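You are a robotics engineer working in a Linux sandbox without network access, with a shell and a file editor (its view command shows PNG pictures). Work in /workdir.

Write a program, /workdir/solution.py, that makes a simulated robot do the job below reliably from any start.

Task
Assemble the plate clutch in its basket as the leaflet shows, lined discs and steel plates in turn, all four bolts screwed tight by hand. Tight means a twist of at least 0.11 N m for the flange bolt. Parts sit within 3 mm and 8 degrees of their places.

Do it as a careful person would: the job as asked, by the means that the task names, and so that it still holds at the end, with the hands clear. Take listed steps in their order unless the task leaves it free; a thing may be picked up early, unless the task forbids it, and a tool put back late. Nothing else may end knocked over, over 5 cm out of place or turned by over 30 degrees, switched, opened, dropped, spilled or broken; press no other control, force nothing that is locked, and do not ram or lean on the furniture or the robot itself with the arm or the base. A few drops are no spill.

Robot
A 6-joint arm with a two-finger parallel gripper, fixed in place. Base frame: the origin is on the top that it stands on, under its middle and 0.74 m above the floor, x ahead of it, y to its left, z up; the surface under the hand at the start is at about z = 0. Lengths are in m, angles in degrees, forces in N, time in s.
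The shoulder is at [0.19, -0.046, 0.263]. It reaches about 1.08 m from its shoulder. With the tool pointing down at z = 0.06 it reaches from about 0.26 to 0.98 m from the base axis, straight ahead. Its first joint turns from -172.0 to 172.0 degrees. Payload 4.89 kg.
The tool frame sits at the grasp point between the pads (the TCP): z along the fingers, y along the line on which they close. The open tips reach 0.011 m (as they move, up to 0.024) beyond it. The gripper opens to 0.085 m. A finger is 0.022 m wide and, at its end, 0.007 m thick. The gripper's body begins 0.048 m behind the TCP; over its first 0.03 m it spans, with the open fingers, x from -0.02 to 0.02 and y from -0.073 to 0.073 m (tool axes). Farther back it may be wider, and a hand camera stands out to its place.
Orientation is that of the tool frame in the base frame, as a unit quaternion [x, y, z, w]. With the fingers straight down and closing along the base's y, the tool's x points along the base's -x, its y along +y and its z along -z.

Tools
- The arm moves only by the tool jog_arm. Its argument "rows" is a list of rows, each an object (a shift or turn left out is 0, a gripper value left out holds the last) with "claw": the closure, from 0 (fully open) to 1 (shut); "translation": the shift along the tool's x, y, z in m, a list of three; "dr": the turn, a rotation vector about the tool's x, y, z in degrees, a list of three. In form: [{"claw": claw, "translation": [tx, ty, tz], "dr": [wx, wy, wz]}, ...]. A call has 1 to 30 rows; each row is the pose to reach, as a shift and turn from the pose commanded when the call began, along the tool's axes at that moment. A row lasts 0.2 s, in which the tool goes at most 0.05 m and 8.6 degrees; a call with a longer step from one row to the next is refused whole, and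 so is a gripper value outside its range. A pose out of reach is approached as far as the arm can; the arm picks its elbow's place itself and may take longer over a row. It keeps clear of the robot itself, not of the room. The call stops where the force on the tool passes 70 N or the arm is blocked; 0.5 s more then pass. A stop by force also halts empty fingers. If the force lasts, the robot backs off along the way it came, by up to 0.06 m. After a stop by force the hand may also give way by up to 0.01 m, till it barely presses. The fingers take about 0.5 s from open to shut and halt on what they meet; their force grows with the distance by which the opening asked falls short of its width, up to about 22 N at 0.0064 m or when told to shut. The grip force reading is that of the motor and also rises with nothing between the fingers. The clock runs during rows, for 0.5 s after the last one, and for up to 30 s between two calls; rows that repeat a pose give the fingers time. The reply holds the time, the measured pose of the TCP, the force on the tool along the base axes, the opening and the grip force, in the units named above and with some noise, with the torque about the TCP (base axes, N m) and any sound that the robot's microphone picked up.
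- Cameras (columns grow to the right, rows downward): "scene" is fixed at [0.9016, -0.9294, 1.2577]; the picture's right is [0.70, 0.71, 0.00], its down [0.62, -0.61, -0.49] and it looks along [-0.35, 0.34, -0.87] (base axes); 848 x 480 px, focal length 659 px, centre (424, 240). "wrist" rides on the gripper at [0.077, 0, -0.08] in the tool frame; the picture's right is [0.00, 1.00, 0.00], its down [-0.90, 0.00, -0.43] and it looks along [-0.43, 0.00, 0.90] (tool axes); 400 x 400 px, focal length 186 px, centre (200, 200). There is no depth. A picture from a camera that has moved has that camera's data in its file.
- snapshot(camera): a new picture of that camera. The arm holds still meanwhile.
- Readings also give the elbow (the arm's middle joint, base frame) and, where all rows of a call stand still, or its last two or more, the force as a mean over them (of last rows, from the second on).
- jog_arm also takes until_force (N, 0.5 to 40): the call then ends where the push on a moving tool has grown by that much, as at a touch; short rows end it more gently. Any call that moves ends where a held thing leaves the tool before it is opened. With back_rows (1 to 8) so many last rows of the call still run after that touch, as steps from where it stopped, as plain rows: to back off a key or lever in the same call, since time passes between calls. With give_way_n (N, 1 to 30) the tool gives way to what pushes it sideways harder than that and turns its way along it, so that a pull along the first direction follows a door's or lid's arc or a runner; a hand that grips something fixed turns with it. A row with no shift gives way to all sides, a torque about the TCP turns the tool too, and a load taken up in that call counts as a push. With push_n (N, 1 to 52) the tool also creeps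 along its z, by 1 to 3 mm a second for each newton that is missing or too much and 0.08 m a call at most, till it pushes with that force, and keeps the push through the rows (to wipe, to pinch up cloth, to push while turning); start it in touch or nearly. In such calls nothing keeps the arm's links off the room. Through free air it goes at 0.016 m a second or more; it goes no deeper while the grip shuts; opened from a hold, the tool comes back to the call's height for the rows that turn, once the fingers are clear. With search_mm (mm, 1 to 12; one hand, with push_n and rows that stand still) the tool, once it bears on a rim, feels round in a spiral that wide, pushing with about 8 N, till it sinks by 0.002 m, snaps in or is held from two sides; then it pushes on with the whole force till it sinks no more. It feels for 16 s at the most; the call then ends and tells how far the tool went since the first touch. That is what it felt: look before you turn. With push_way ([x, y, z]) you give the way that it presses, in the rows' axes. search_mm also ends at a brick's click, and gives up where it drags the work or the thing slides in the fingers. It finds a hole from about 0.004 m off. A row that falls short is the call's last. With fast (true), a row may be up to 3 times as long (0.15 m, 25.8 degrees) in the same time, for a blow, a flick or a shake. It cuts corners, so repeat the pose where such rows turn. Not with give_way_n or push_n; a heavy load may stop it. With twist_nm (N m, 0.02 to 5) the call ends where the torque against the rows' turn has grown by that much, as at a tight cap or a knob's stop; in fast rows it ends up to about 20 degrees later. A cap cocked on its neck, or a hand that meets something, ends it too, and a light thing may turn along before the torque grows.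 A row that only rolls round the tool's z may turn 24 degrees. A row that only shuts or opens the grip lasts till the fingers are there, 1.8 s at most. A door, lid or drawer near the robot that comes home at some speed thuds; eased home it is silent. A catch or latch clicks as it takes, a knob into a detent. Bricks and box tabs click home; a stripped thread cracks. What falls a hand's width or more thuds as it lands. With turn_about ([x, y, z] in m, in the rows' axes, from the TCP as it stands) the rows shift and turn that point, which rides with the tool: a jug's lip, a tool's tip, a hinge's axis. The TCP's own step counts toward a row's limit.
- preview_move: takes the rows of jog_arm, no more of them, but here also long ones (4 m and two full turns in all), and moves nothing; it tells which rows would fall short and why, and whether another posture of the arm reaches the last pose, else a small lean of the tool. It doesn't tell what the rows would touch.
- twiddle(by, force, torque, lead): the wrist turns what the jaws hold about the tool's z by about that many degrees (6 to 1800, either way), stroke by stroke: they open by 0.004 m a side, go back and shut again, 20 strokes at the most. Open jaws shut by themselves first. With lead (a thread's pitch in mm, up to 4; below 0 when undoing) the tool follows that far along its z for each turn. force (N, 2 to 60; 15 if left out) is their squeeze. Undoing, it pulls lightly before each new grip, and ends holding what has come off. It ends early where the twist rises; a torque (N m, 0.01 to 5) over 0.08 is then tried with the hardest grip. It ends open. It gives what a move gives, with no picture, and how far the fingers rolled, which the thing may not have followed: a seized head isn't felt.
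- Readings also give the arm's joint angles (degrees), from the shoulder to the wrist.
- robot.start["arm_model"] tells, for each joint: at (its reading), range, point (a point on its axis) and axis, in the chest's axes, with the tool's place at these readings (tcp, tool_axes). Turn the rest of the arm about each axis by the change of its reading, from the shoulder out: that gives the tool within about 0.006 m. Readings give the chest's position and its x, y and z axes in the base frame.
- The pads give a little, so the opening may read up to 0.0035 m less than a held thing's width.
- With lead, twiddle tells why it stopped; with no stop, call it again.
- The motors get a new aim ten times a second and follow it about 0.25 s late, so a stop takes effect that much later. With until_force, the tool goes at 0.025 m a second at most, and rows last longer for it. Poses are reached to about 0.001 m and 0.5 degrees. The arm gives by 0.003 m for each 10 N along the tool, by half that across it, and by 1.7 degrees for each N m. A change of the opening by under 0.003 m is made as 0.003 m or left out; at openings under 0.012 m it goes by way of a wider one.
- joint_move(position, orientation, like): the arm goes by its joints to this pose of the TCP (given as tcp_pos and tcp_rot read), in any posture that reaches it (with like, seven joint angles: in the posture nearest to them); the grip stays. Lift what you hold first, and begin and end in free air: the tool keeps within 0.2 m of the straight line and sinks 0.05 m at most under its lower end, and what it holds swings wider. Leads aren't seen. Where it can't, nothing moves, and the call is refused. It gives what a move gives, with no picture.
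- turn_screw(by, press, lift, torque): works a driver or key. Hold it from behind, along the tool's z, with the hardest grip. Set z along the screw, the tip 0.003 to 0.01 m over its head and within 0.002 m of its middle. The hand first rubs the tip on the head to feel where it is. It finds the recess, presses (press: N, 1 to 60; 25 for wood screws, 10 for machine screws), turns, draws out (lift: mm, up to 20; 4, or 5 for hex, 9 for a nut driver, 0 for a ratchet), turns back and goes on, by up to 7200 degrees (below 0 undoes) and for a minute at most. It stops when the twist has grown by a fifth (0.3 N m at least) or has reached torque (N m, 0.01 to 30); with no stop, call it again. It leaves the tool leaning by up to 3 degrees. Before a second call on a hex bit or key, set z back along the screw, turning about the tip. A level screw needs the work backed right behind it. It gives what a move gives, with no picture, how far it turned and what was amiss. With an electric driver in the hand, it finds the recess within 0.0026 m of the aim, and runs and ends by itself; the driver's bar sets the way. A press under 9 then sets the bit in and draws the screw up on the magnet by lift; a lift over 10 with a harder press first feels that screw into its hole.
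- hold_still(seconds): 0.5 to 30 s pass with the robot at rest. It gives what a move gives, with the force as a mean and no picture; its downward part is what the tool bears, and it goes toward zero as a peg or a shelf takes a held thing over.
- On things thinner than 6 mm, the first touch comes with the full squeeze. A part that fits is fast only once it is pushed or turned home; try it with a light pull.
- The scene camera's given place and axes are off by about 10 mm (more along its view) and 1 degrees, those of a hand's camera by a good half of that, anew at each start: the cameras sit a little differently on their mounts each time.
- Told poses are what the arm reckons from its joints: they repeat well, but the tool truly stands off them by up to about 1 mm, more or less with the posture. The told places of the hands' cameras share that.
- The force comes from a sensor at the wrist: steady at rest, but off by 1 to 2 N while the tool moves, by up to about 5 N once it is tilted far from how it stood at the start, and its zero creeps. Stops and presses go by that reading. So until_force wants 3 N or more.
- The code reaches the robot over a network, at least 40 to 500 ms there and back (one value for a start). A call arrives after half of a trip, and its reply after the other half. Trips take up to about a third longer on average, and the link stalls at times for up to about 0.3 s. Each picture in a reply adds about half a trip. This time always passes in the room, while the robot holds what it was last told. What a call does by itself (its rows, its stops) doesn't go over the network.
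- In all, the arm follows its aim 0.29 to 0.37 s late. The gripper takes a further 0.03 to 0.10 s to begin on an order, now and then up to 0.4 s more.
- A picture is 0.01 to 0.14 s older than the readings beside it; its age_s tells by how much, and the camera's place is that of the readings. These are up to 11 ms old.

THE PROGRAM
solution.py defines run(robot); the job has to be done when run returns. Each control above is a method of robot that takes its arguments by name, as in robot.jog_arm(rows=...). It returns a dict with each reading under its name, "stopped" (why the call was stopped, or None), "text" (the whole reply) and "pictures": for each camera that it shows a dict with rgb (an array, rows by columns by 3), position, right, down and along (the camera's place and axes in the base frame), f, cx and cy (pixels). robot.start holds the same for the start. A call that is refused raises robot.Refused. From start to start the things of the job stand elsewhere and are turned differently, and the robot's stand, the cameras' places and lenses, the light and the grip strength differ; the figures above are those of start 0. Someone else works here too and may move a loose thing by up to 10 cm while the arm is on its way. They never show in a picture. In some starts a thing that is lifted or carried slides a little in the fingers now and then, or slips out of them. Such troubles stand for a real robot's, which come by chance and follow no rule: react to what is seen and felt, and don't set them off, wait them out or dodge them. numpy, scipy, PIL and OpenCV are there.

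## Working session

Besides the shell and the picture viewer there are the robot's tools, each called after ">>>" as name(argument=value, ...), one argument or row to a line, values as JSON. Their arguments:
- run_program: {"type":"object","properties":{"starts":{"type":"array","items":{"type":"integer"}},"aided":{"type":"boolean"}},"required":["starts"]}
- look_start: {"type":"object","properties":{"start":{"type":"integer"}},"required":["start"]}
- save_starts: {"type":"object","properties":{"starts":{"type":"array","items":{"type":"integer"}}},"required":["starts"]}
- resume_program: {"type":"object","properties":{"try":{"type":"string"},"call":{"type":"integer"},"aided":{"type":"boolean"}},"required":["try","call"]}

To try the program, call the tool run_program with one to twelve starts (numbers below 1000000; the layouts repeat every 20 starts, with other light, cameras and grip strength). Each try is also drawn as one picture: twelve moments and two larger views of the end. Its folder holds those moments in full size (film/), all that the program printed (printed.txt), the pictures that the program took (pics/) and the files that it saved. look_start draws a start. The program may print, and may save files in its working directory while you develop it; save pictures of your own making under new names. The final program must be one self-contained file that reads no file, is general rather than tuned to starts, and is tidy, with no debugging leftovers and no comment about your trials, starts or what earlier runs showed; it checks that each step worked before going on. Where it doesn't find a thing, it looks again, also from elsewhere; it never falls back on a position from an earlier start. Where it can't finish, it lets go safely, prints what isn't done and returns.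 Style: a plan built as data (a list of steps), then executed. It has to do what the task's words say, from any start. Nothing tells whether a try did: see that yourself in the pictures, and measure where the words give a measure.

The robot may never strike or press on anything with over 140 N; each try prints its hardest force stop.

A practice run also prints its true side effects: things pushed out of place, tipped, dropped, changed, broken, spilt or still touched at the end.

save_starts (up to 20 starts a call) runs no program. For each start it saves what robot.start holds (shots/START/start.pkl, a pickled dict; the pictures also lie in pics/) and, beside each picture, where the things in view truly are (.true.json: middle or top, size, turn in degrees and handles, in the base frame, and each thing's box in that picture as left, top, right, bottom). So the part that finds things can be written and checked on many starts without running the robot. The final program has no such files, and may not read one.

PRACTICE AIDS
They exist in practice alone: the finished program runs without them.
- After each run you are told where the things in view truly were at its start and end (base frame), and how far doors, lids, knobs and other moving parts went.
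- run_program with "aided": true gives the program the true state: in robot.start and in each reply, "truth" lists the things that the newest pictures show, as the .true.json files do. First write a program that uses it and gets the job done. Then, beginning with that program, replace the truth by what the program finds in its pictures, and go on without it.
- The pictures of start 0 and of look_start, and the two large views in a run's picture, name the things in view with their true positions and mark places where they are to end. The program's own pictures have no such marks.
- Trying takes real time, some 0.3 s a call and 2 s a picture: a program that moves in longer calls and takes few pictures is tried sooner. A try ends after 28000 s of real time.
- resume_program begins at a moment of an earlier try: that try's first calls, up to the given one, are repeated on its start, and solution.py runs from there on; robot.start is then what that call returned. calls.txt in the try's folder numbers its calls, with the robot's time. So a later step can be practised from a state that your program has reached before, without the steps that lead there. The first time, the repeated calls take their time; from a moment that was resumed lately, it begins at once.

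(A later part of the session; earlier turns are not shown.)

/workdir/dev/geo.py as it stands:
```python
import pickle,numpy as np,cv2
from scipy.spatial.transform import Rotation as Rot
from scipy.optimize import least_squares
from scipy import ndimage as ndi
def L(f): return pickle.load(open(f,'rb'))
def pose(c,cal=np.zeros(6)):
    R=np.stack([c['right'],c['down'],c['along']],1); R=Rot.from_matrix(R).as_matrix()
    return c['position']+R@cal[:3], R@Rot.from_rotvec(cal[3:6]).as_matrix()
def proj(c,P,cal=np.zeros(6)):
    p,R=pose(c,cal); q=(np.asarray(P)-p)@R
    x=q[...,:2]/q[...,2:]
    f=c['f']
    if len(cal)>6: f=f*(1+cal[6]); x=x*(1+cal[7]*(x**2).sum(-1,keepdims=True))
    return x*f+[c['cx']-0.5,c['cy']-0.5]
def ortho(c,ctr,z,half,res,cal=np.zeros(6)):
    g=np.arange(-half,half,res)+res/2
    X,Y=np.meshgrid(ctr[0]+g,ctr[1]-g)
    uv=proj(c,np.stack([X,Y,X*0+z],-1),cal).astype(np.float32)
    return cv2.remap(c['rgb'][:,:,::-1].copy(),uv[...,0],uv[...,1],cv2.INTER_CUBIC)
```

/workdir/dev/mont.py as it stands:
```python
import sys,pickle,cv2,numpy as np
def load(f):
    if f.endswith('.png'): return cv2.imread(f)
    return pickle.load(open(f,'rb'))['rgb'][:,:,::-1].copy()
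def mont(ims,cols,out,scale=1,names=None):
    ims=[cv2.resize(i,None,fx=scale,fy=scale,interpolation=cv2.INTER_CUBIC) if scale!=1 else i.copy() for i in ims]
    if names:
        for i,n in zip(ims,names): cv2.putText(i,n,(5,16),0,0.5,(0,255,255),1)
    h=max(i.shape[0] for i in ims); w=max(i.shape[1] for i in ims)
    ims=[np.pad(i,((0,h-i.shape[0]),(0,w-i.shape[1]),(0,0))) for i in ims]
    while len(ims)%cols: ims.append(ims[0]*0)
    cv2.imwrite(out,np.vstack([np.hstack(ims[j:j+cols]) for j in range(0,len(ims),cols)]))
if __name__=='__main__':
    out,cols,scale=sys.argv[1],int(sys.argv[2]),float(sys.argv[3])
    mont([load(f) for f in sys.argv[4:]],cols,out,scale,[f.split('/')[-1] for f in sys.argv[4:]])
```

```bash
cd /workdir; ls runs; cat runs/*start14/log.txt runs/*start16/log.txt | cut -c1-330
```

```text
002_start0
003_start0
004_start0
005_start0
006_start0
007_start0
008_start10
008_start14
008_start16
008_start6
15 near p [265.3 -94.5 152. ] F [0.0, -0.1, 0.7] w 85.2 g 0.0 out of reach, approached as far as the arm can: row 2 (row 2: the arm would meet the robot's body; short by 0.
[-61.1, -35.2, 0.0, 158.7, 123.6, 90.0, 118.8]
[ 0.237 -0.06 ] 0 -180 0 would fall short: row 2 (row 2: the arm would meet the robot's body; short by 0.097 m and 0.0 degrees; another posture of the arm reaches the last pose)
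[ 0.237 -0.06 ] 0 -90 0 would fall short: row 2 (row 2: the arm would meet the robot's body; short by 0.097 m and 0.0 degrees; another posture of the arm reaches the last pose)
[ 0.237 -0.06 ] 0 0 0 would fall short: row 1, 2 (row 1: the arm would meet the robot's body; short by 0.0 m and 81.0 degrees; another posture of the arm reaches the last pose)
[ 0.237 -0.06 ] 0 90 0 would fall short: row 1, 2 (row 1: joint 6 at its end (1 is at the shoulder); short by 0.001 m and 34.0 degrees; another posture of the arm reaches the last pose)
[ 0.237 -0.06 ] 0.052 -90 0 would fall short: row 2 (row 2: the arm would meet the robot's body; short by 0.099 m and 0.0 degrees; no clear posture reaches the last pose from here; it does with the tool turned by [0.0, 15.0, 0.0] degrees about the base axes)
[ 0.237 -0.06 ] 0.052 -180 0 would fall short: row 2 (row 2: the arm would meet the robot's body; short by 0.099 m and 0.0 degrees; no clear posture reaches the last pose from here; it does with the tool turned by [15.0, 0.0, 0.0] degrees about the base axes)
[ 0.237 -0.06 ] 0 -180 10 would fall short: row 1, 2 (row 1: the arm would meet the robot's body; short by 0.0 m and 10.0 degrees; no clear posture reaches the last pose from here; it does with the tool turned by [15.0, 0.0, 3.0] degrees about the base axes)
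[ 0.237 -0.06 ] 0 -180 -10 would fall short: row 2 (row 2: the arm would meet the robot's body; short by 0.056 m and 0.0 degrees; another posture of the arm reaches the last pose)
[ 0.237 -0.06 ] 0.052 -180 10 would fall short: row 1, 2 (row 1: the arm would meet the robot's body; short by 0.0 m and 10.0 degrees; another posture of the arm reaches the last pose)
[ 0.237 -0.06 ] 0.052 -180 -10 every row is in reach
15 near p [356.4  -9.9 120.8] F [0.5, -0.5, -0.2] w 85.2 g 0.1
[-28.6, -8.2, 0.0, 153.1, 145.0, 90.2, 151.0]
[ 0.337 -0.01 ] 0 -180 0 would fall short: row 2 (row 2: the arm would meet the robot's body; short by 0.014 m and 0.0 degrees; no clear posture reaches the last pose from here; it does with the tool turned by [15.0, 0.0, 0.0] degrees about the base axes)
[ 0.337 -0.01 ] 0 -90 0 would fall short: row 2 (row 2: the arm would meet the robot's body; short by 0.014 m and 0.0 degrees; no clear posture reaches the last pose from here; it does with the tool turned by [0.0, 15.0, 0.0] degrees about the base axes)
[ 0.337 -0.01 ] 0 0 0 would fall short: row 2 (row 2: the arm would meet the robot's body; short by 0.014 m and 0.0 degrees; no clear posture reaches the last pose from here; it does with the tool turned by [-11.0, 11.0, 0.0] degrees about the base axes)
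[ 0.337 -0.01 ] 0 90 0 would fall short: row 1, 2 (row 1: joint 6 at its end (1 is at the shoulder); short by 0.001 m and 65.0 degrees; no clear posture reaches the last pose from here; it does with the tool turned by [0.0, -15.0, 0.0] degrees about the base axes)
[ 0.337 -0.01 ] 0.052 -90 0 every row is in reach
[ 0.337 -0.01 ] 0.052 -180 0 every row is in reach
[ 0.337 -0.01 ] 0 -180 10 would fall short: row 2 (row 2: the arm would meet the robot's body; short by 0.089 m and 1.0 degrees; another posture of the arm reaches the last pose)
[ 0.337 -0.01 ] 0 -180 -10 every row is in reach
[ 0.337 -0.01 ] 0.052 -180 10 would fall short: row 2 (row 2: the arm would meet the robot's body; short by 0.091 m and 1.0 degrees; another posture of the arm reaches the last pose)
[ 0.337 -0.01 ] 0.052 -180 -10 every row is in reach
```

```bash
cd /workdir; F=""; for s in 14 6 10 16; do R=runs/008_start$s; F="$F $R/c1.pkl $R/c4.pkl $R/o0.pkl $R/bolt.pkl $R/piece.pkl"; done; python3 dev/mont.py v/a.png 5 1 $F
```

```text
(no output)
```

View /workdir/v/a.png

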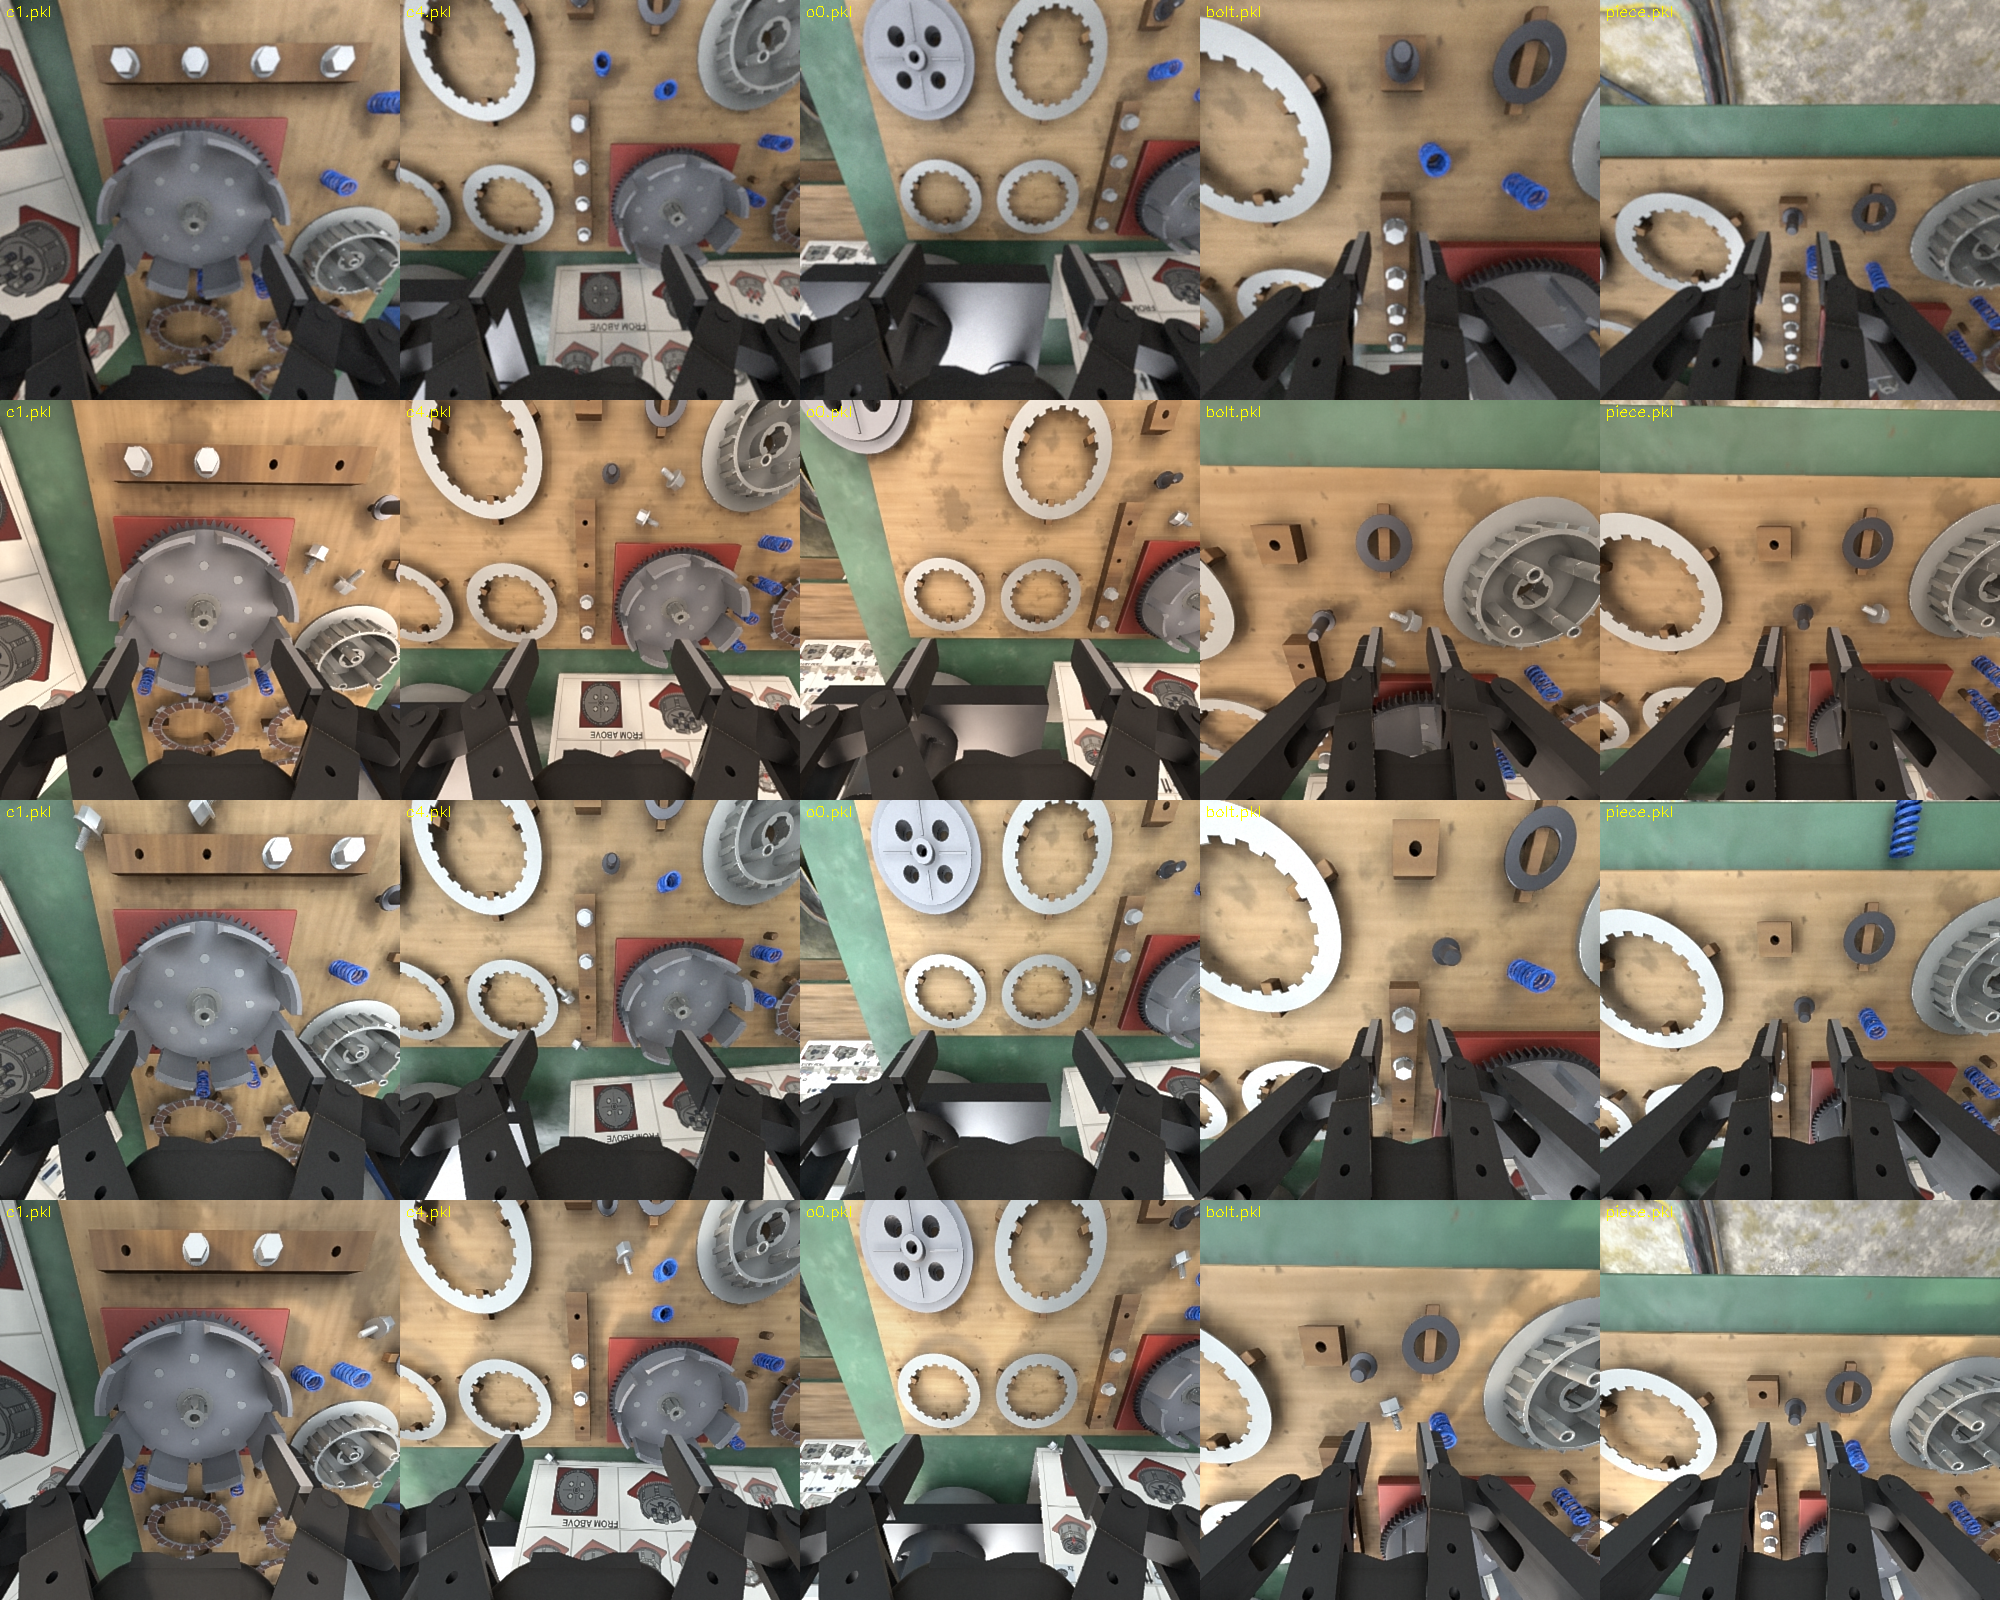

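```bash
cd /workdir; cat > dev/m3.py <<'EOF'
import sys,json; sys.path.insert(0,'dev')
from geo import *; from mont import mont
ims=[]
for i in range(20):
    s=L(f'shots/{i}/start.pkl'); c=s['pictures']['scene']
    T=json.load(open(f'shots/{i}/pics/000_scene.true.json'))['things']
    W=[t for t in T if t['name']=='centre washer'][0]['centre']
    ims.append(ortho(c,(W[0]-0.17,W[1]-0.0),0.02,0.2,0.001))
mont(ims,5,'v/a.png',1,[str(i) for i in range(20)])
EOF
python3 dev/m3.py
```

```text
(no output)
```

View /workdir/v/a.png

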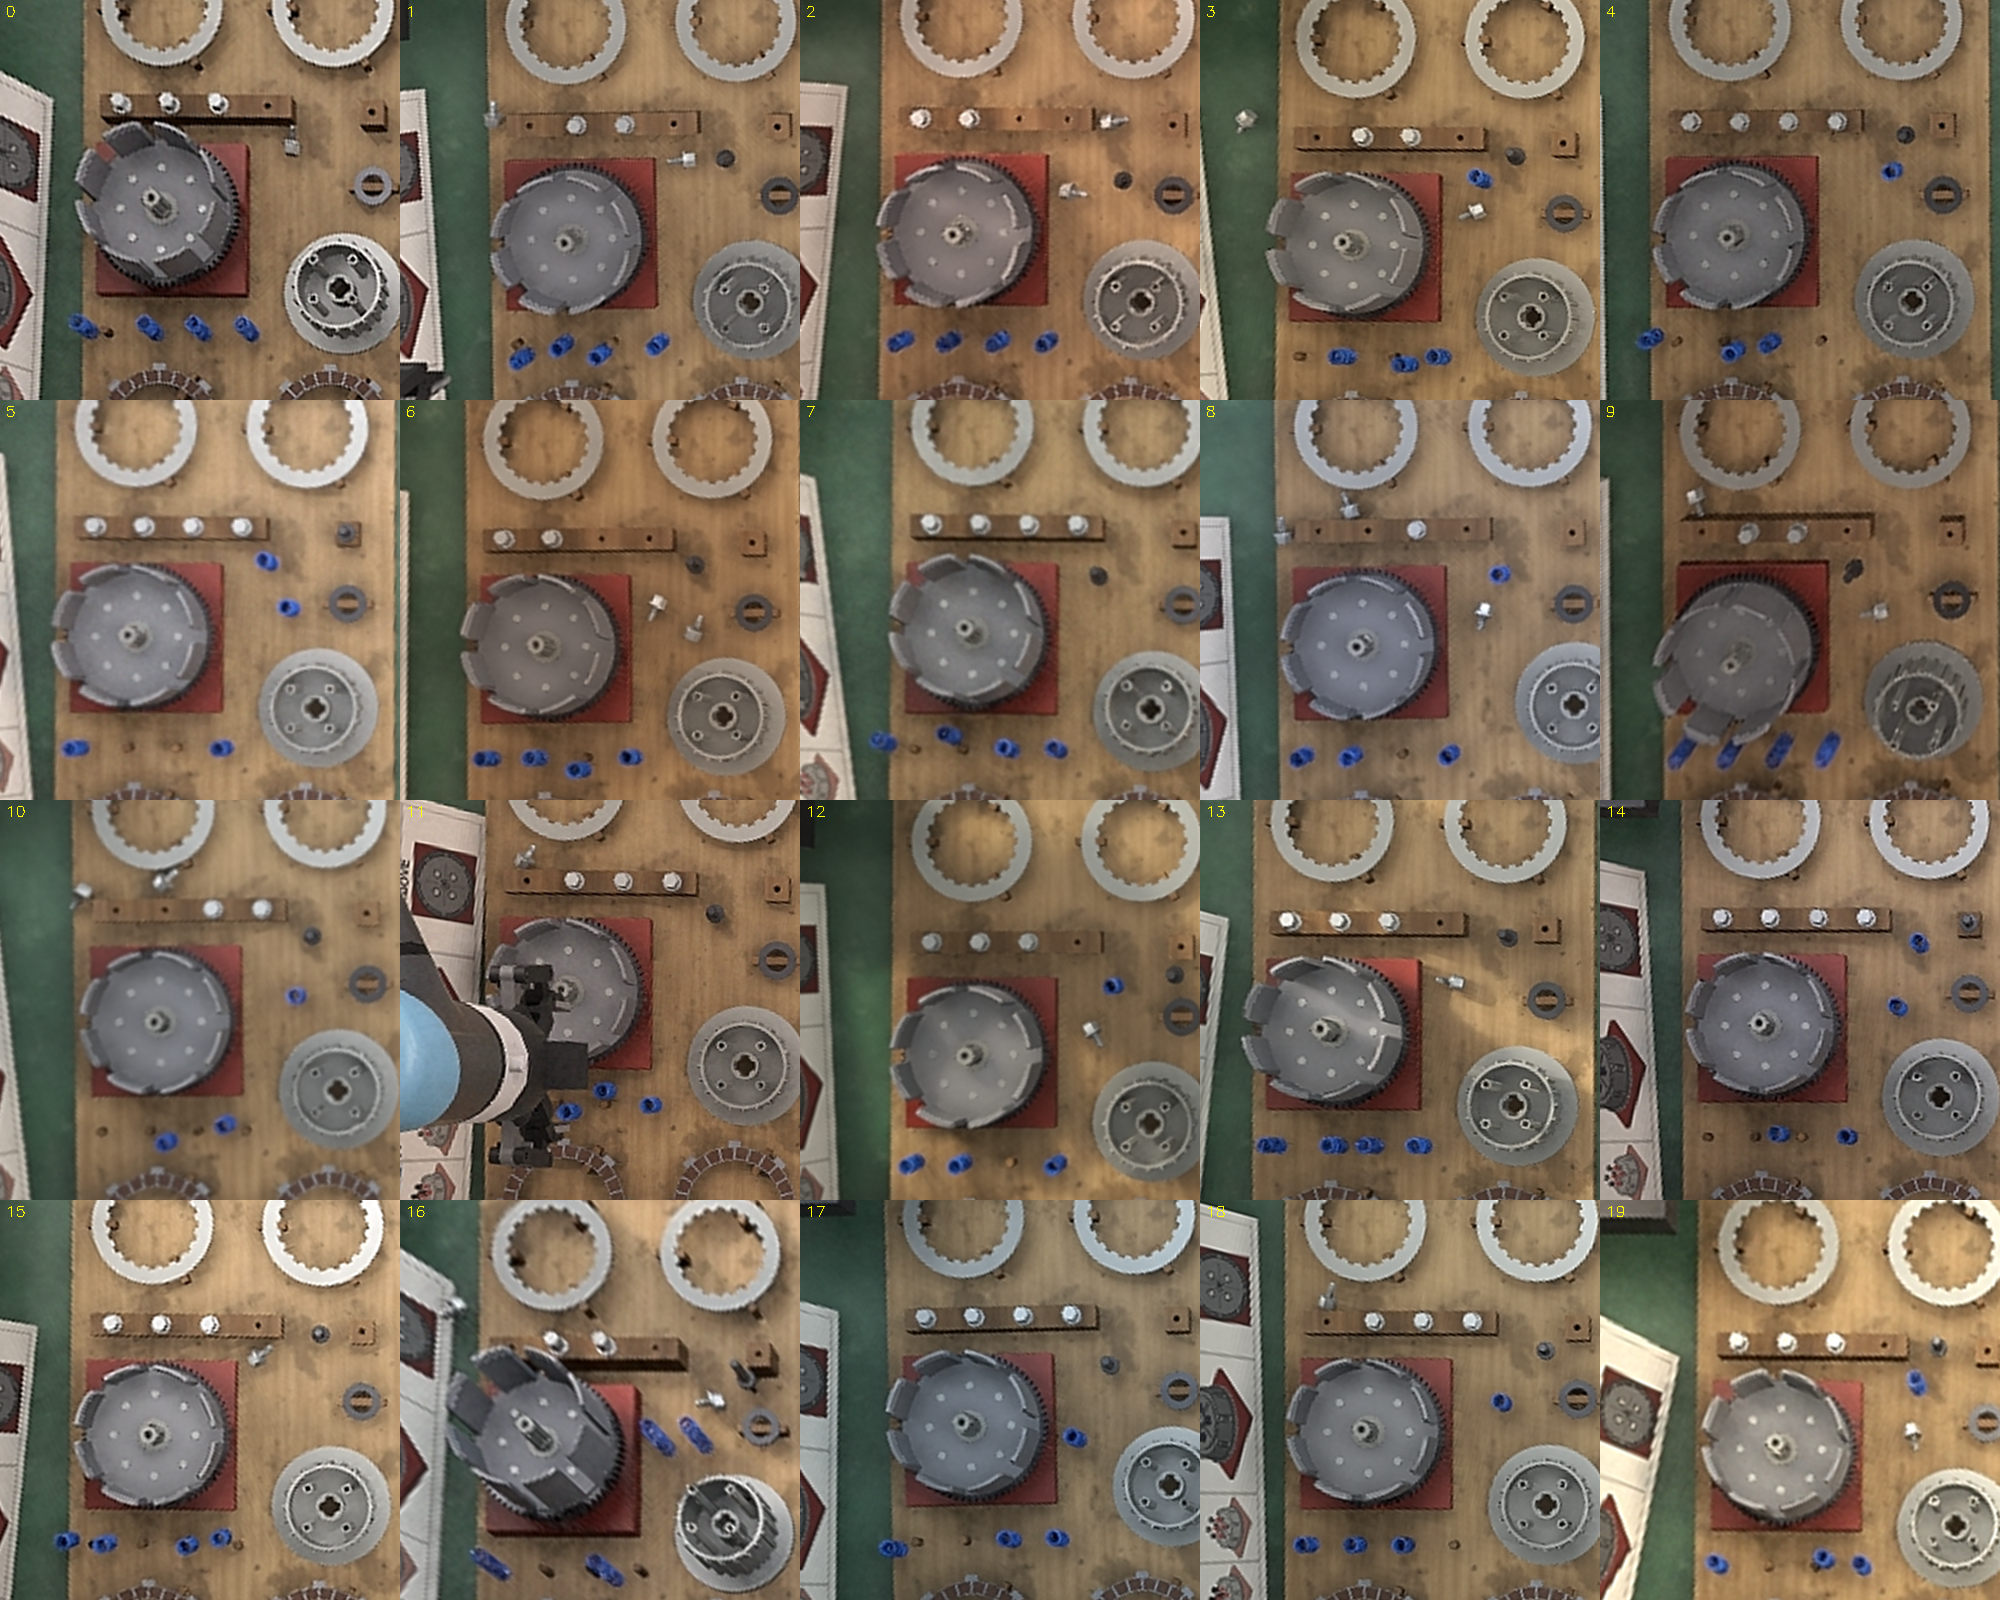

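>>> save_starts(
  starts=[20,23,26,30,36,56,1016,2010],
)

```text
shots/20: start.pkl, pics/000_scene.true.json, pics/000_wrist.true.json
shots/23: start.pkl, pics/000_scene.true.json, pics/000_wrist.true.json
shots/26: start.pkl, pics/000_scene.true.json, pics/000_wrist.true.json
shots/30: start.pkl, pics/000_scene.true.json, pics/000_wrist.true.json
shots/36: start.pkl, pics/000_scene.true.json, pics/000_wrist.true.json
shots/56: start.pkl, pics/000_scene.true.json, pics/000_wrist.true.json
shots/1016: start.pkl, pics/000_scene.true.json, pics/000_wrist.true.json
shots/2010: start.pkl, pics/000_scene.true.json, pics/000_wrist.true.json
```

```bash
cd /workdir; ls; ls dev runs shots v | head -120; cat dev/base1.py; cat dev/geo.py
```

```text
dev
pics
runs
shots
solution.py
start0
v
dev:
base0.py
base1.py
cal0.npy
cal0.py
geo.py
m2.py
m3.py
meas.py
mont.py

runs:
002_start0
003_start0
004_start0
005_start0
006_start0
007_start0
008_start10
008_start14
008_start16
008_start6

shots:
0
1
10
1016
11
12
13
14
15
16
17
18
19
2
20
2010
23
26
3
30
36
4
5
56
6
7
8
9

v:
a.png
all0.png
all12.png
all18.png
all6.png
b.png
c.png
s0a.png
s0b.png
import numpy as np, pickle, time, os
from scipy.spatial.transform import Rotation as Rot
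LOG = open('log.txt', 'w', buffering=1)
def log(*a): print(*a, file=LOG)
def down(yaw=0.0, tilt=0.0):
    return Rot.from_euler('z', yaw, degrees=True) * Rot.from_quat([0, 1, 0, 0]) * Rot.from_euler('y', tilt, degrees=True)
def tip(w): return 0.011 + np.sqrt(0.0576**2 - (w / 2 - 0.0054)**2) - 0.0441
def claw(w): return float(np.clip(1 - w / 0.085, 0, 1))
class Arm:
    def __init__(s, robot):
        s.r = robot; s.last = robot.start; s.n = 0
        s.p = s.mp; s.R = s.mR
    @property
    def mp(s): return np.array(s.last['tcp_pos'], float)
    @property
    def mR(s): return Rot.from_quat(s.last['tcp_rot'])
    def call(s, name, tag='', **kw):
        s.n += 1
        r = s.last = getattr(s.r, name)(**kw)
        if name == 'jog_arm' and not r['stopped'] and 'push_n' not in kw and 'give_way_n' not in kw:
            q = kw['rows'][-1]
            s.p = s.p + s.R.apply(q.get('translation', [0,0,0])); s.R = s.R * Rot.from_rotvec(q.get('dr', [0,0,0]), degrees=True)
            s.p = s.p + 0.25 * (s.mp - s.p); s.R = s.R * Rot.from_rotvec(0.25 * (s.R.inv() * s.mR).as_rotvec())
        else: s.p = s.mp; s.R = s.mR
        if tag: s.show(tag)
        return r
    def show(s, tag):
        r = s.last
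        std = ('time','tcp_pos','tcp_rot','ft_force','wrist_torque','width','grasp_force','joint angles','elbow','joints allow','chest')
        extra = [l for l in r['text'].split('\n') if not l.startswith(std)]
        log(s.n, tag, 'p', (s.mp*1000).round(1), 'F', r['ft_force'], 'w', round(r['width']*1000,1), 'g', r['grasp_force'], *[e[:110] for e in extra])
    def go(s, p=None, R=None, w=None, step=0.045, astep=8.0, hold=0, tag='', **kw):
        p = s.p if p is None else np.array(p, float); R = s.R if R is None else R
        while True:
            d = s.R.inv().apply(p - s.p); o = (s.R.inv() * R).as_rotvec(degrees=True)
            n = max(1, int(np.ceil(max(np.linalg.norm(d) / step, np.linalg.norm(o) / astep))))
            m = min(n, 30 - hold)
            rows = [dict(translation=list(d * k / n), dr=list(o * k / n)) for k in range(1, m + 1)]
            if m == n: rows += [dict(rows[-1]) for _ in range(hold)]
            if w is not None:
                for q in rows: q['claw'] = claw(w)
            r = s.call('jog_arm', tag, rows=rows, **kw)
            if r['stopped'] or m == n: return r
    def rel(s, d, step=0.045, hold=0, tag='', **kw):
        d = s.R.inv().apply(d); n = max(1, int(np.ceil(np.linalg.norm(d) / step)))
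        rows = [dict(translation=list(d * k / n)) for k in range(1, n + 1)]
        rows += [dict(rows[-1]) for _ in range(hold)]
        return s.call('jog_arm', tag, rows=rows, **kw)
    def grip(s, w, tag='grip'):
        return s.call('jog_arm', tag, rows=[dict(claw=claw(w))] * 3)
    def push(s, n, rows=5, tag='push', **kw):
        return s.call('jog_arm', tag, rows=[dict(translation=[0,0,0])] * rows, push_n=n, **kw)
    def snap(s, name, cam='wrist'):
        s.n += 1
        r = s.r.snapshot(camera=cam)
        pic = dict(r['pictures'][cam]); pic['tcp_pos'] = s.last['tcp_pos']; pic['tcp_rot'] = s.last['tcp_rot']; pic['width'] = s.last['width']; pic['truth'] = r.get('truth')
        pickle.dump(pic, open(name + '.pkl', 'wb'))
        return pic
B = np.array([0.3477, -0.3651])
import pickle,numpy as np,cv2
from scipy.spatial.transform import Rotation as Rot
from scipy.optimize import least_squares
from scipy import ndimage as ndi
def L(f): return pickle.load(open(f,'rb'))
def pose(c,cal=np.zeros(6)):
    R=np.stack([c['right'],c['down'],c['along']],1); R=Rot.from_matrix(R).as_matrix()
    return c['position']+R@cal[:3], R@Rot.from_rotvec(cal[3:6]).as_matrix()
def proj(c,P,cal=np.zeros(6)):
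    p,R=pose(c,cal); q=(np.asarray(P)-p)@R
    x=q[...,:2]/q[...,2:]
    f=c['f']
    if len(cal)>6: f=f*(1+cal[6]); x=x*(1+cal[7]*(x**2).sum(-1,keepdims=True))
    return x*f+[c['cx']-0.5,c['cy']-0.5]
def ortho(c,ctr,z,half,res,cal=np.zeros(6)):
    g=np.arange(-half,half,res)+res/2
    X,Y=np.meshgrid(ctr[0]+g,ctr[1]-g)
    uv=proj(c,np.stack([X,Y,X*0+z],-1),cal).astype(np.float32)
    return cv2.remap(c['rgb'][:,:,::-1].copy(),uv[...,0],uv[...,1],cv2.INTER_CUBIC)
```

```bash
cd /workdir; cat solution.py; cat dev/mont.py; cat dev/meas.py; cat dev/cal0.py
```

```text
import numpy as np, pickle, time, os
from scipy.spatial.transform import Rotation as Rot
LOG = open('log.txt', 'w', buffering=1)
def log(*a): print(*a, file=LOG)
def down(yaw=0.0, tilt=0.0):
    return Rot.from_euler('z', yaw, degrees=True) * Rot.from_quat([0, 1, 0, 0]) * Rot.from_euler('y', tilt, degrees=True)
def tip(w): return 0.011 + np.sqrt(0.0576**2 - (w / 2 - 0.0054)**2) - 0.0441
def claw(w): return float(np.clip(1 - w / 0.085, 0, 1))
class Arm:
    def __init__(s, robot):
        s.r = robot; s.last = robot.start; s.n = 0
        s.p = s.mp; s.R = s.mR
    @property
    def mp(s): return np.array(s.last['tcp_pos'], float)
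    @property
    def mR(s): return Rot.from_quat(s.last['tcp_rot'])
    def call(s, name, tag='', **kw):
        s.n += 1
        r = s.last = getattr(s.r, name)(**kw)
        if name == 'jog_arm' and not r['stopped'] and 'push_n' not in kw and 'give_way_n' not in kw:
            q = kw['rows'][-1]
            s.p = s.p + s.R.apply(q.get('translation', [0,0,0])); s.R = s.R * Rot.from_rotvec(q.get('dr', [0,0,0]), degrees=True)
            s.p = s.p + 0.25 * (s.mp - s.p); s.R = s.R * Rot.from_rotvec(0.25 * (s.R.inv() * s.mR).as_rotvec())
        else: s.p = s.mp; s.R = s.mR
        if tag: s.show(tag)
        return r
    def show(s, tag):
        r = s.last
        std = ('time','tcp_pos','tcp_rot','ft_force','wrist_torque','width','grasp_force','joint angles','elbow','joints allow','chest')
        extra = [l for l in r['text'].split('\n') if not l.startswith(std)]
        log(s.n, tag, 'p', (s.mp*1000).round(1), 'F', r['ft_force'], 'w', round(r['width']*1000,1), 'g', r['grasp_force'], *[e[:110] for e in extra])
    def go(s, p=None, R=None, w=None, step=0.045, astep=8.0, hold=0, tag='', **kw):
        p = s.p if p is None else np.array(p, float); R = s.R if R is None else R
        while True:
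            d = s.R.inv().apply(p - s.p); o = (s.R.inv() * R).as_rotvec(degrees=True)
            n = max(1, int(np.ceil(max(np.linalg.norm(d) / step, np.linalg.norm(o) / astep))))
            m = min(n, 30 - hold)
            rows = [dict(translation=list(d * k / n), dr=list(o * k / n)) for k in range(1, m + 1)]
            if m == n: rows += [dict(rows[-1]) for _ in range(hold)]
            if w is not None:
                for q in rows: q['claw'] = claw(w)
            r = s.call('jog_arm', tag, rows=rows, **kw)
            if r['stopped'] or m == n: return r
    def rel(s, d, step=0.045, hold=0, tag='', **kw):
        d = s.R.inv().apply(d); n = max(1, int(np.ceil(np.linalg.norm(d) / step)))
        rows = [dict(translation=list(d * k / n)) for k in range(1, n + 1)]
        rows += [dict(rows[-1]) for _ in range(hold)]
        return s.call('jog_arm', tag, rows=rows, **kw)
    def grip(s, w, tag='grip'):
        return s.call('jog_arm', tag, rows=[dict(claw=claw(w))] * 3)
    def push(s, n, rows=5, tag='push', **kw):
        return s.call('jog_arm', tag, rows=[dict(translation=[0,0,0])] * rows, push_n=n, **kw)
    def snap(s, name, cam='wrist'):
        s.n += 1
        r = s.r.snapshot(camera=cam)
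        pic = dict(r['pictures'][cam]); pic['tcp_pos'] = s.last['tcp_pos']; pic['tcp_rot'] = s.last['tcp_rot']; pic['width'] = s.last['width']; pic['truth'] = r.get('truth')
        pickle.dump(pic, open(name + '.pkl', 'wb'))
        return pic
B = np.array([0.3477, -0.3651])
def run(robot):
    a = Arm(robot); R0 = down(-179.9)
    T = robot.start['truth']
    W = np.array([t for t in T if t['name'] == 'centre washer'][0]['centre'][:2])
    B = W + [-0.2, -0.035]
    a.go([a.p[0], a.p[1], 0.36])
    a.go([B[0] + 0.03, B[1], 0.33], down(-30))
    a.go([*B, 0.11], down(0)); a.snap('c0')
    a.go([*B, 0.11], down(-90)); a.snap('c1')
    a.go([*B, 0.11], R0); a.snap('c2')
    a.go([B[0] + 0.03, B[1] - 0.09, 0.17], R0); a.snap('c3')
    a.go([B[0] + 0.03, B[1] + 0.09, 0.17], R0); a.snap('c4')
    a.go([B[0] + 0.03, B[1] + 0.27, 0.2], R0); a.snap('o0')
    P = B + [-0.01, 0.355]
    a.go([P[0] + 0.02, P[1], 0.12], R0, tag='near'); log(a.last['joint angles']); a.snap('plate')
    for dx, yaw, tilt in ((0, -180, 0), (0, -90, 0), (0, 0, 0), (0, 90, 0), (0.052, -90, 0), (0.052, -180, 0), (0, -180, 10), (0, -180, -10), (0.052, -180, 10), (0.052, -180, -10)):
        d = a.R.inv().apply(np.array([P[0] + dx, P[1], 0.034]) - a.p); o = (a.R.inv() * down(yaw + 0.1, tilt)).as_rotvec(degrees=True)
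        r = robot.preview_move(rows=[dict(translation=[0,0,0], dr=list(o)), dict(translation=list(d), dr=list(o))])
        log(P, dx, yaw, tilt, r['text'].replace('\n', ' | ')[:400])
    a.go([B[0] + 0.03, B[1] - 0.28, 0.2], R0); a.snap('o1'); a.snap('scene', 'scene')
    seen = set()
    for t in T:
        n = t['name'].split()[-1]
        if n in seen or n == 'plate': continue
        seen.add(n); c = t['centre']
        a.go([c[0], c[1], 0.115], R0, w={'spring': 0.03, 'bolt': 0.03, 'piece': 0.03, 'disc': 0.066}.get(n, 0.05))
        a.go([c[0], c[1], 0.085 if n in ('centre', 'spring', 'piece') else 0.07], R0); a.snap(n); a.go([c[0], c[1], 0.115], R0)
import sys,pickle,cv2,numpy as np
def load(f):
    if f.endswith('.png'): return cv2.imread(f)
    return pickle.load(open(f,'rb'))['rgb'][:,:,::-1].copy()
def mont(ims,cols,out,scale=1,names=None):
    ims=[cv2.resize(i,None,fx=scale,fy=scale,interpolation=cv2.INTER_CUBIC) if scale!=1 else i.copy() for i in ims]
    if names:
        for i,n in zip(ims,names): cv2.putText(i,n,(5,16),0,0.5,(0,255,255),1)
    h=max(i.shape[0] for i in ims); w=max(i.shape[1] for i in ims)
    ims=[np.pad(i,((0,h-i.shape[0]),(0,w-i.shape[1]),(0,0))) for i in ims]
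    while len(ims)%cols: ims.append(ims[0]*0)
    cv2.imwrite(out,np.vstack([np.hstack(ims[j:j+cols]) for j in range(0,len(ims),cols)]))
if __name__=='__main__':
    out,cols,scale=sys.argv[1],int(sys.argv[2]),float(sys.argv[3])
    mont([load(f) for f in sys.argv[4:]],cols,out,scale,[f.split('/')[-1] for f in sys.argv[4:]])
import sys; sys.path.insert(0,'dev')
from geo import *; from mont import mont
cal=np.load('dev/cal0.npy')
def grid(c,ctr,z,half,px=640):
    res=2*half/px; im=ortho(c,ctr,z,half,res,cal)
    for k in range(-int(half*1000),int(half*1000)+1):
        p=int(round(px/2+k*0.001/res)); l=10 if k%10==0 else 6 if k%5==0 else 2
        if half>0.04 and k%5: continue
        cv2.line(im,(p,px//2-l),(p,px//2+l),(0,0,255),1); cv2.line(im,(px//2-l,p),(px//2+l,p),(0,0,255),1)
    return im
def side(c,ctr,half,zc,px=640):
    # vertical plane through the axis, facing the camera
    p,R=pose(c,cal); d=np.array(ctr)-p[:2]; d/=np.linalg.norm(d); e=np.array([-d[1],d[0]])
    res=2*half/px; g=np.arange(px)*res-half+res/2
    S,Z=np.meshgrid(g,zc-g)
    uv=proj(c,np.stack([ctr[0]+S*e[0],ctr[1]+S*e[1],Z],-1),cal).astype(np.float32)
    im=cv2.remap(c['rgb'][:,:,::-1].copy(),uv[...,0],uv[...,1],cv2.INTER_CUBIC)
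    for k in range(0,120,5):
        p=int(round(px/2-(k*0.001-zc)/res))
        for x0 in (0,px//2-4): cv2.line(im,(x0,p),(x0+8,p),(0,0,255),1)
        cv2.putText(im,str(k),(10,p+4),0,0.4,(0,0,255),1)
    for k in range(-60,61,5):
        p=int(round(px/2+k*0.001/res)); cv2.line(im,(p,px-12),(p,px),(0,0,255),1)
    return im
if __name__=='__main__':
    A='runs/003_start0/';B='runs/004_start0/'
    b=(0.347,-0.365);h=(0.517,-0.435)
    mont([grid(L(B+'bask_t.pkl'),b,0.08,0.075),grid(L(B+'bask_t.pkl'),b,0.072,0.02),side(L(B+'bask_s.pkl'),b,0.04,0.06),
      grid(L(B+'hub_t.pkl'),h,0.052,0.05),grid(L(B+'hub_t.pkl'),h,0.035,0.02),side(L(B+'hub_s.pkl'),h,0.065,0.04),
      grid(L(A+'disc0.pkl'),(0.507,-0.576),0.027,0.07),grid(L(A+'plate0.pkl'),(0.507,-0.154),0.026,0.07),side(L(B+'push_s.pkl'),(0.591,-0.274),0.025,0.03)],3,'v/a.png')
import sys; sys.path.insert(0,'dev')
from geo import *
V=[L(f) for f in ['runs/003_start0/basket0.pkl','runs/003_start0/basket1.pkl','runs/004_start0/bask_t.pkl','runs/004_start0/bask_u.pkl','runs/004_start0/bask_v.pkl','runs/004_start0/bask_s.pkl','runs/003_start0/leaf00.pkl']]
def riv(x):
    a=np.radians(45*np.arange(8))
    return np.stack([x[0]+0.04*np.cos(a),x[1]+0.04*np.sin(a),a*0+x[2]],1)
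x=np.array([0.347,-0.365,0.045,0.04,0]); cal=np.array([-0.0014,0.0067,0.008,0,0.007,-0.01])
def blobs(c):
    g=c['rgb'].astype(float).mean(2)
    d=ndi.gaussian_filter(g,1.0)-cv2.medianBlur(g.astype(np.uint8),21)
    lab,n=ndi.label(d>10); out=[]
    for i,s in enumerate(ndi.find_objects(lab)):
        m=lab==i+1
        if 15<m.sum()<260 and max(s[0].stop-s[0].start,s[1].stop-s[1].start)<20:
            m=ndi.binary_dilation(m); w=np.clip(d/np.percentile(d[m],70),0,1)*m
            out.append(ndi.center_of_mass(w)[::-1])
    return np.array(out)
B=[blobs(c) for c in V]
for thr in (5,4,2,1):
    M=[]
    for c,b in zip(V,B):
        u=proj(c,riv(x),cal)
        if thr==5:
            offs=(b[None]-u[:,None]).reshape(-1,2); offs=offs[np.linalg.norm(offs,axis=1)<20]
            o=max(offs,key=lambda o:np.clip(7-np.linalg.norm((u+o)[:,None]-b[None],axis=2).min(1),0,7).sum()); u=u+o
        D=np.linalg.norm(u[:,None]-b[None],axis=2)
        M.append([(k,b[D[k].argmin()]) for k in range(8) if D[k].min()<thr])
    def res(p):
        return np.concatenate([proj(c,riv(p[:5])[k],p[5:])-b for c,m in zip(V,M) for k,b in m])
    s=least_squares(res,np.r_[x,cal],loss='soft_l1',f_scale=0.3,x_scale=0.01); x=s.x[:5];cal=s.x[5:]
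    print([len(m) for m in M],x.round(4),cal.round(4),np.std(s.fun))

i=0
for m in M:
    print(s.fun[i:i+2*len(m)].reshape(-1,2).mean(0).round(2),s.fun[i:i+2*len(m)].reshape(-1,2).std(0).round(2)); i+=2*len(m)
np.save('dev/cal0.npy',cal)
s=least_squares(res,np.r_[x,cal,0,0],loss='soft_l1',f_scale=0.3,x_scale=0.01);print(s.x.round(4),np.std(s.fun))
for c in V[:3]:
    R=Rot.from_quat(c['tcp_rot']); print(R.inv().apply(c['position']-c['tcp_pos']),R.inv().apply(c['along']),R.inv().apply(c['right']))
```

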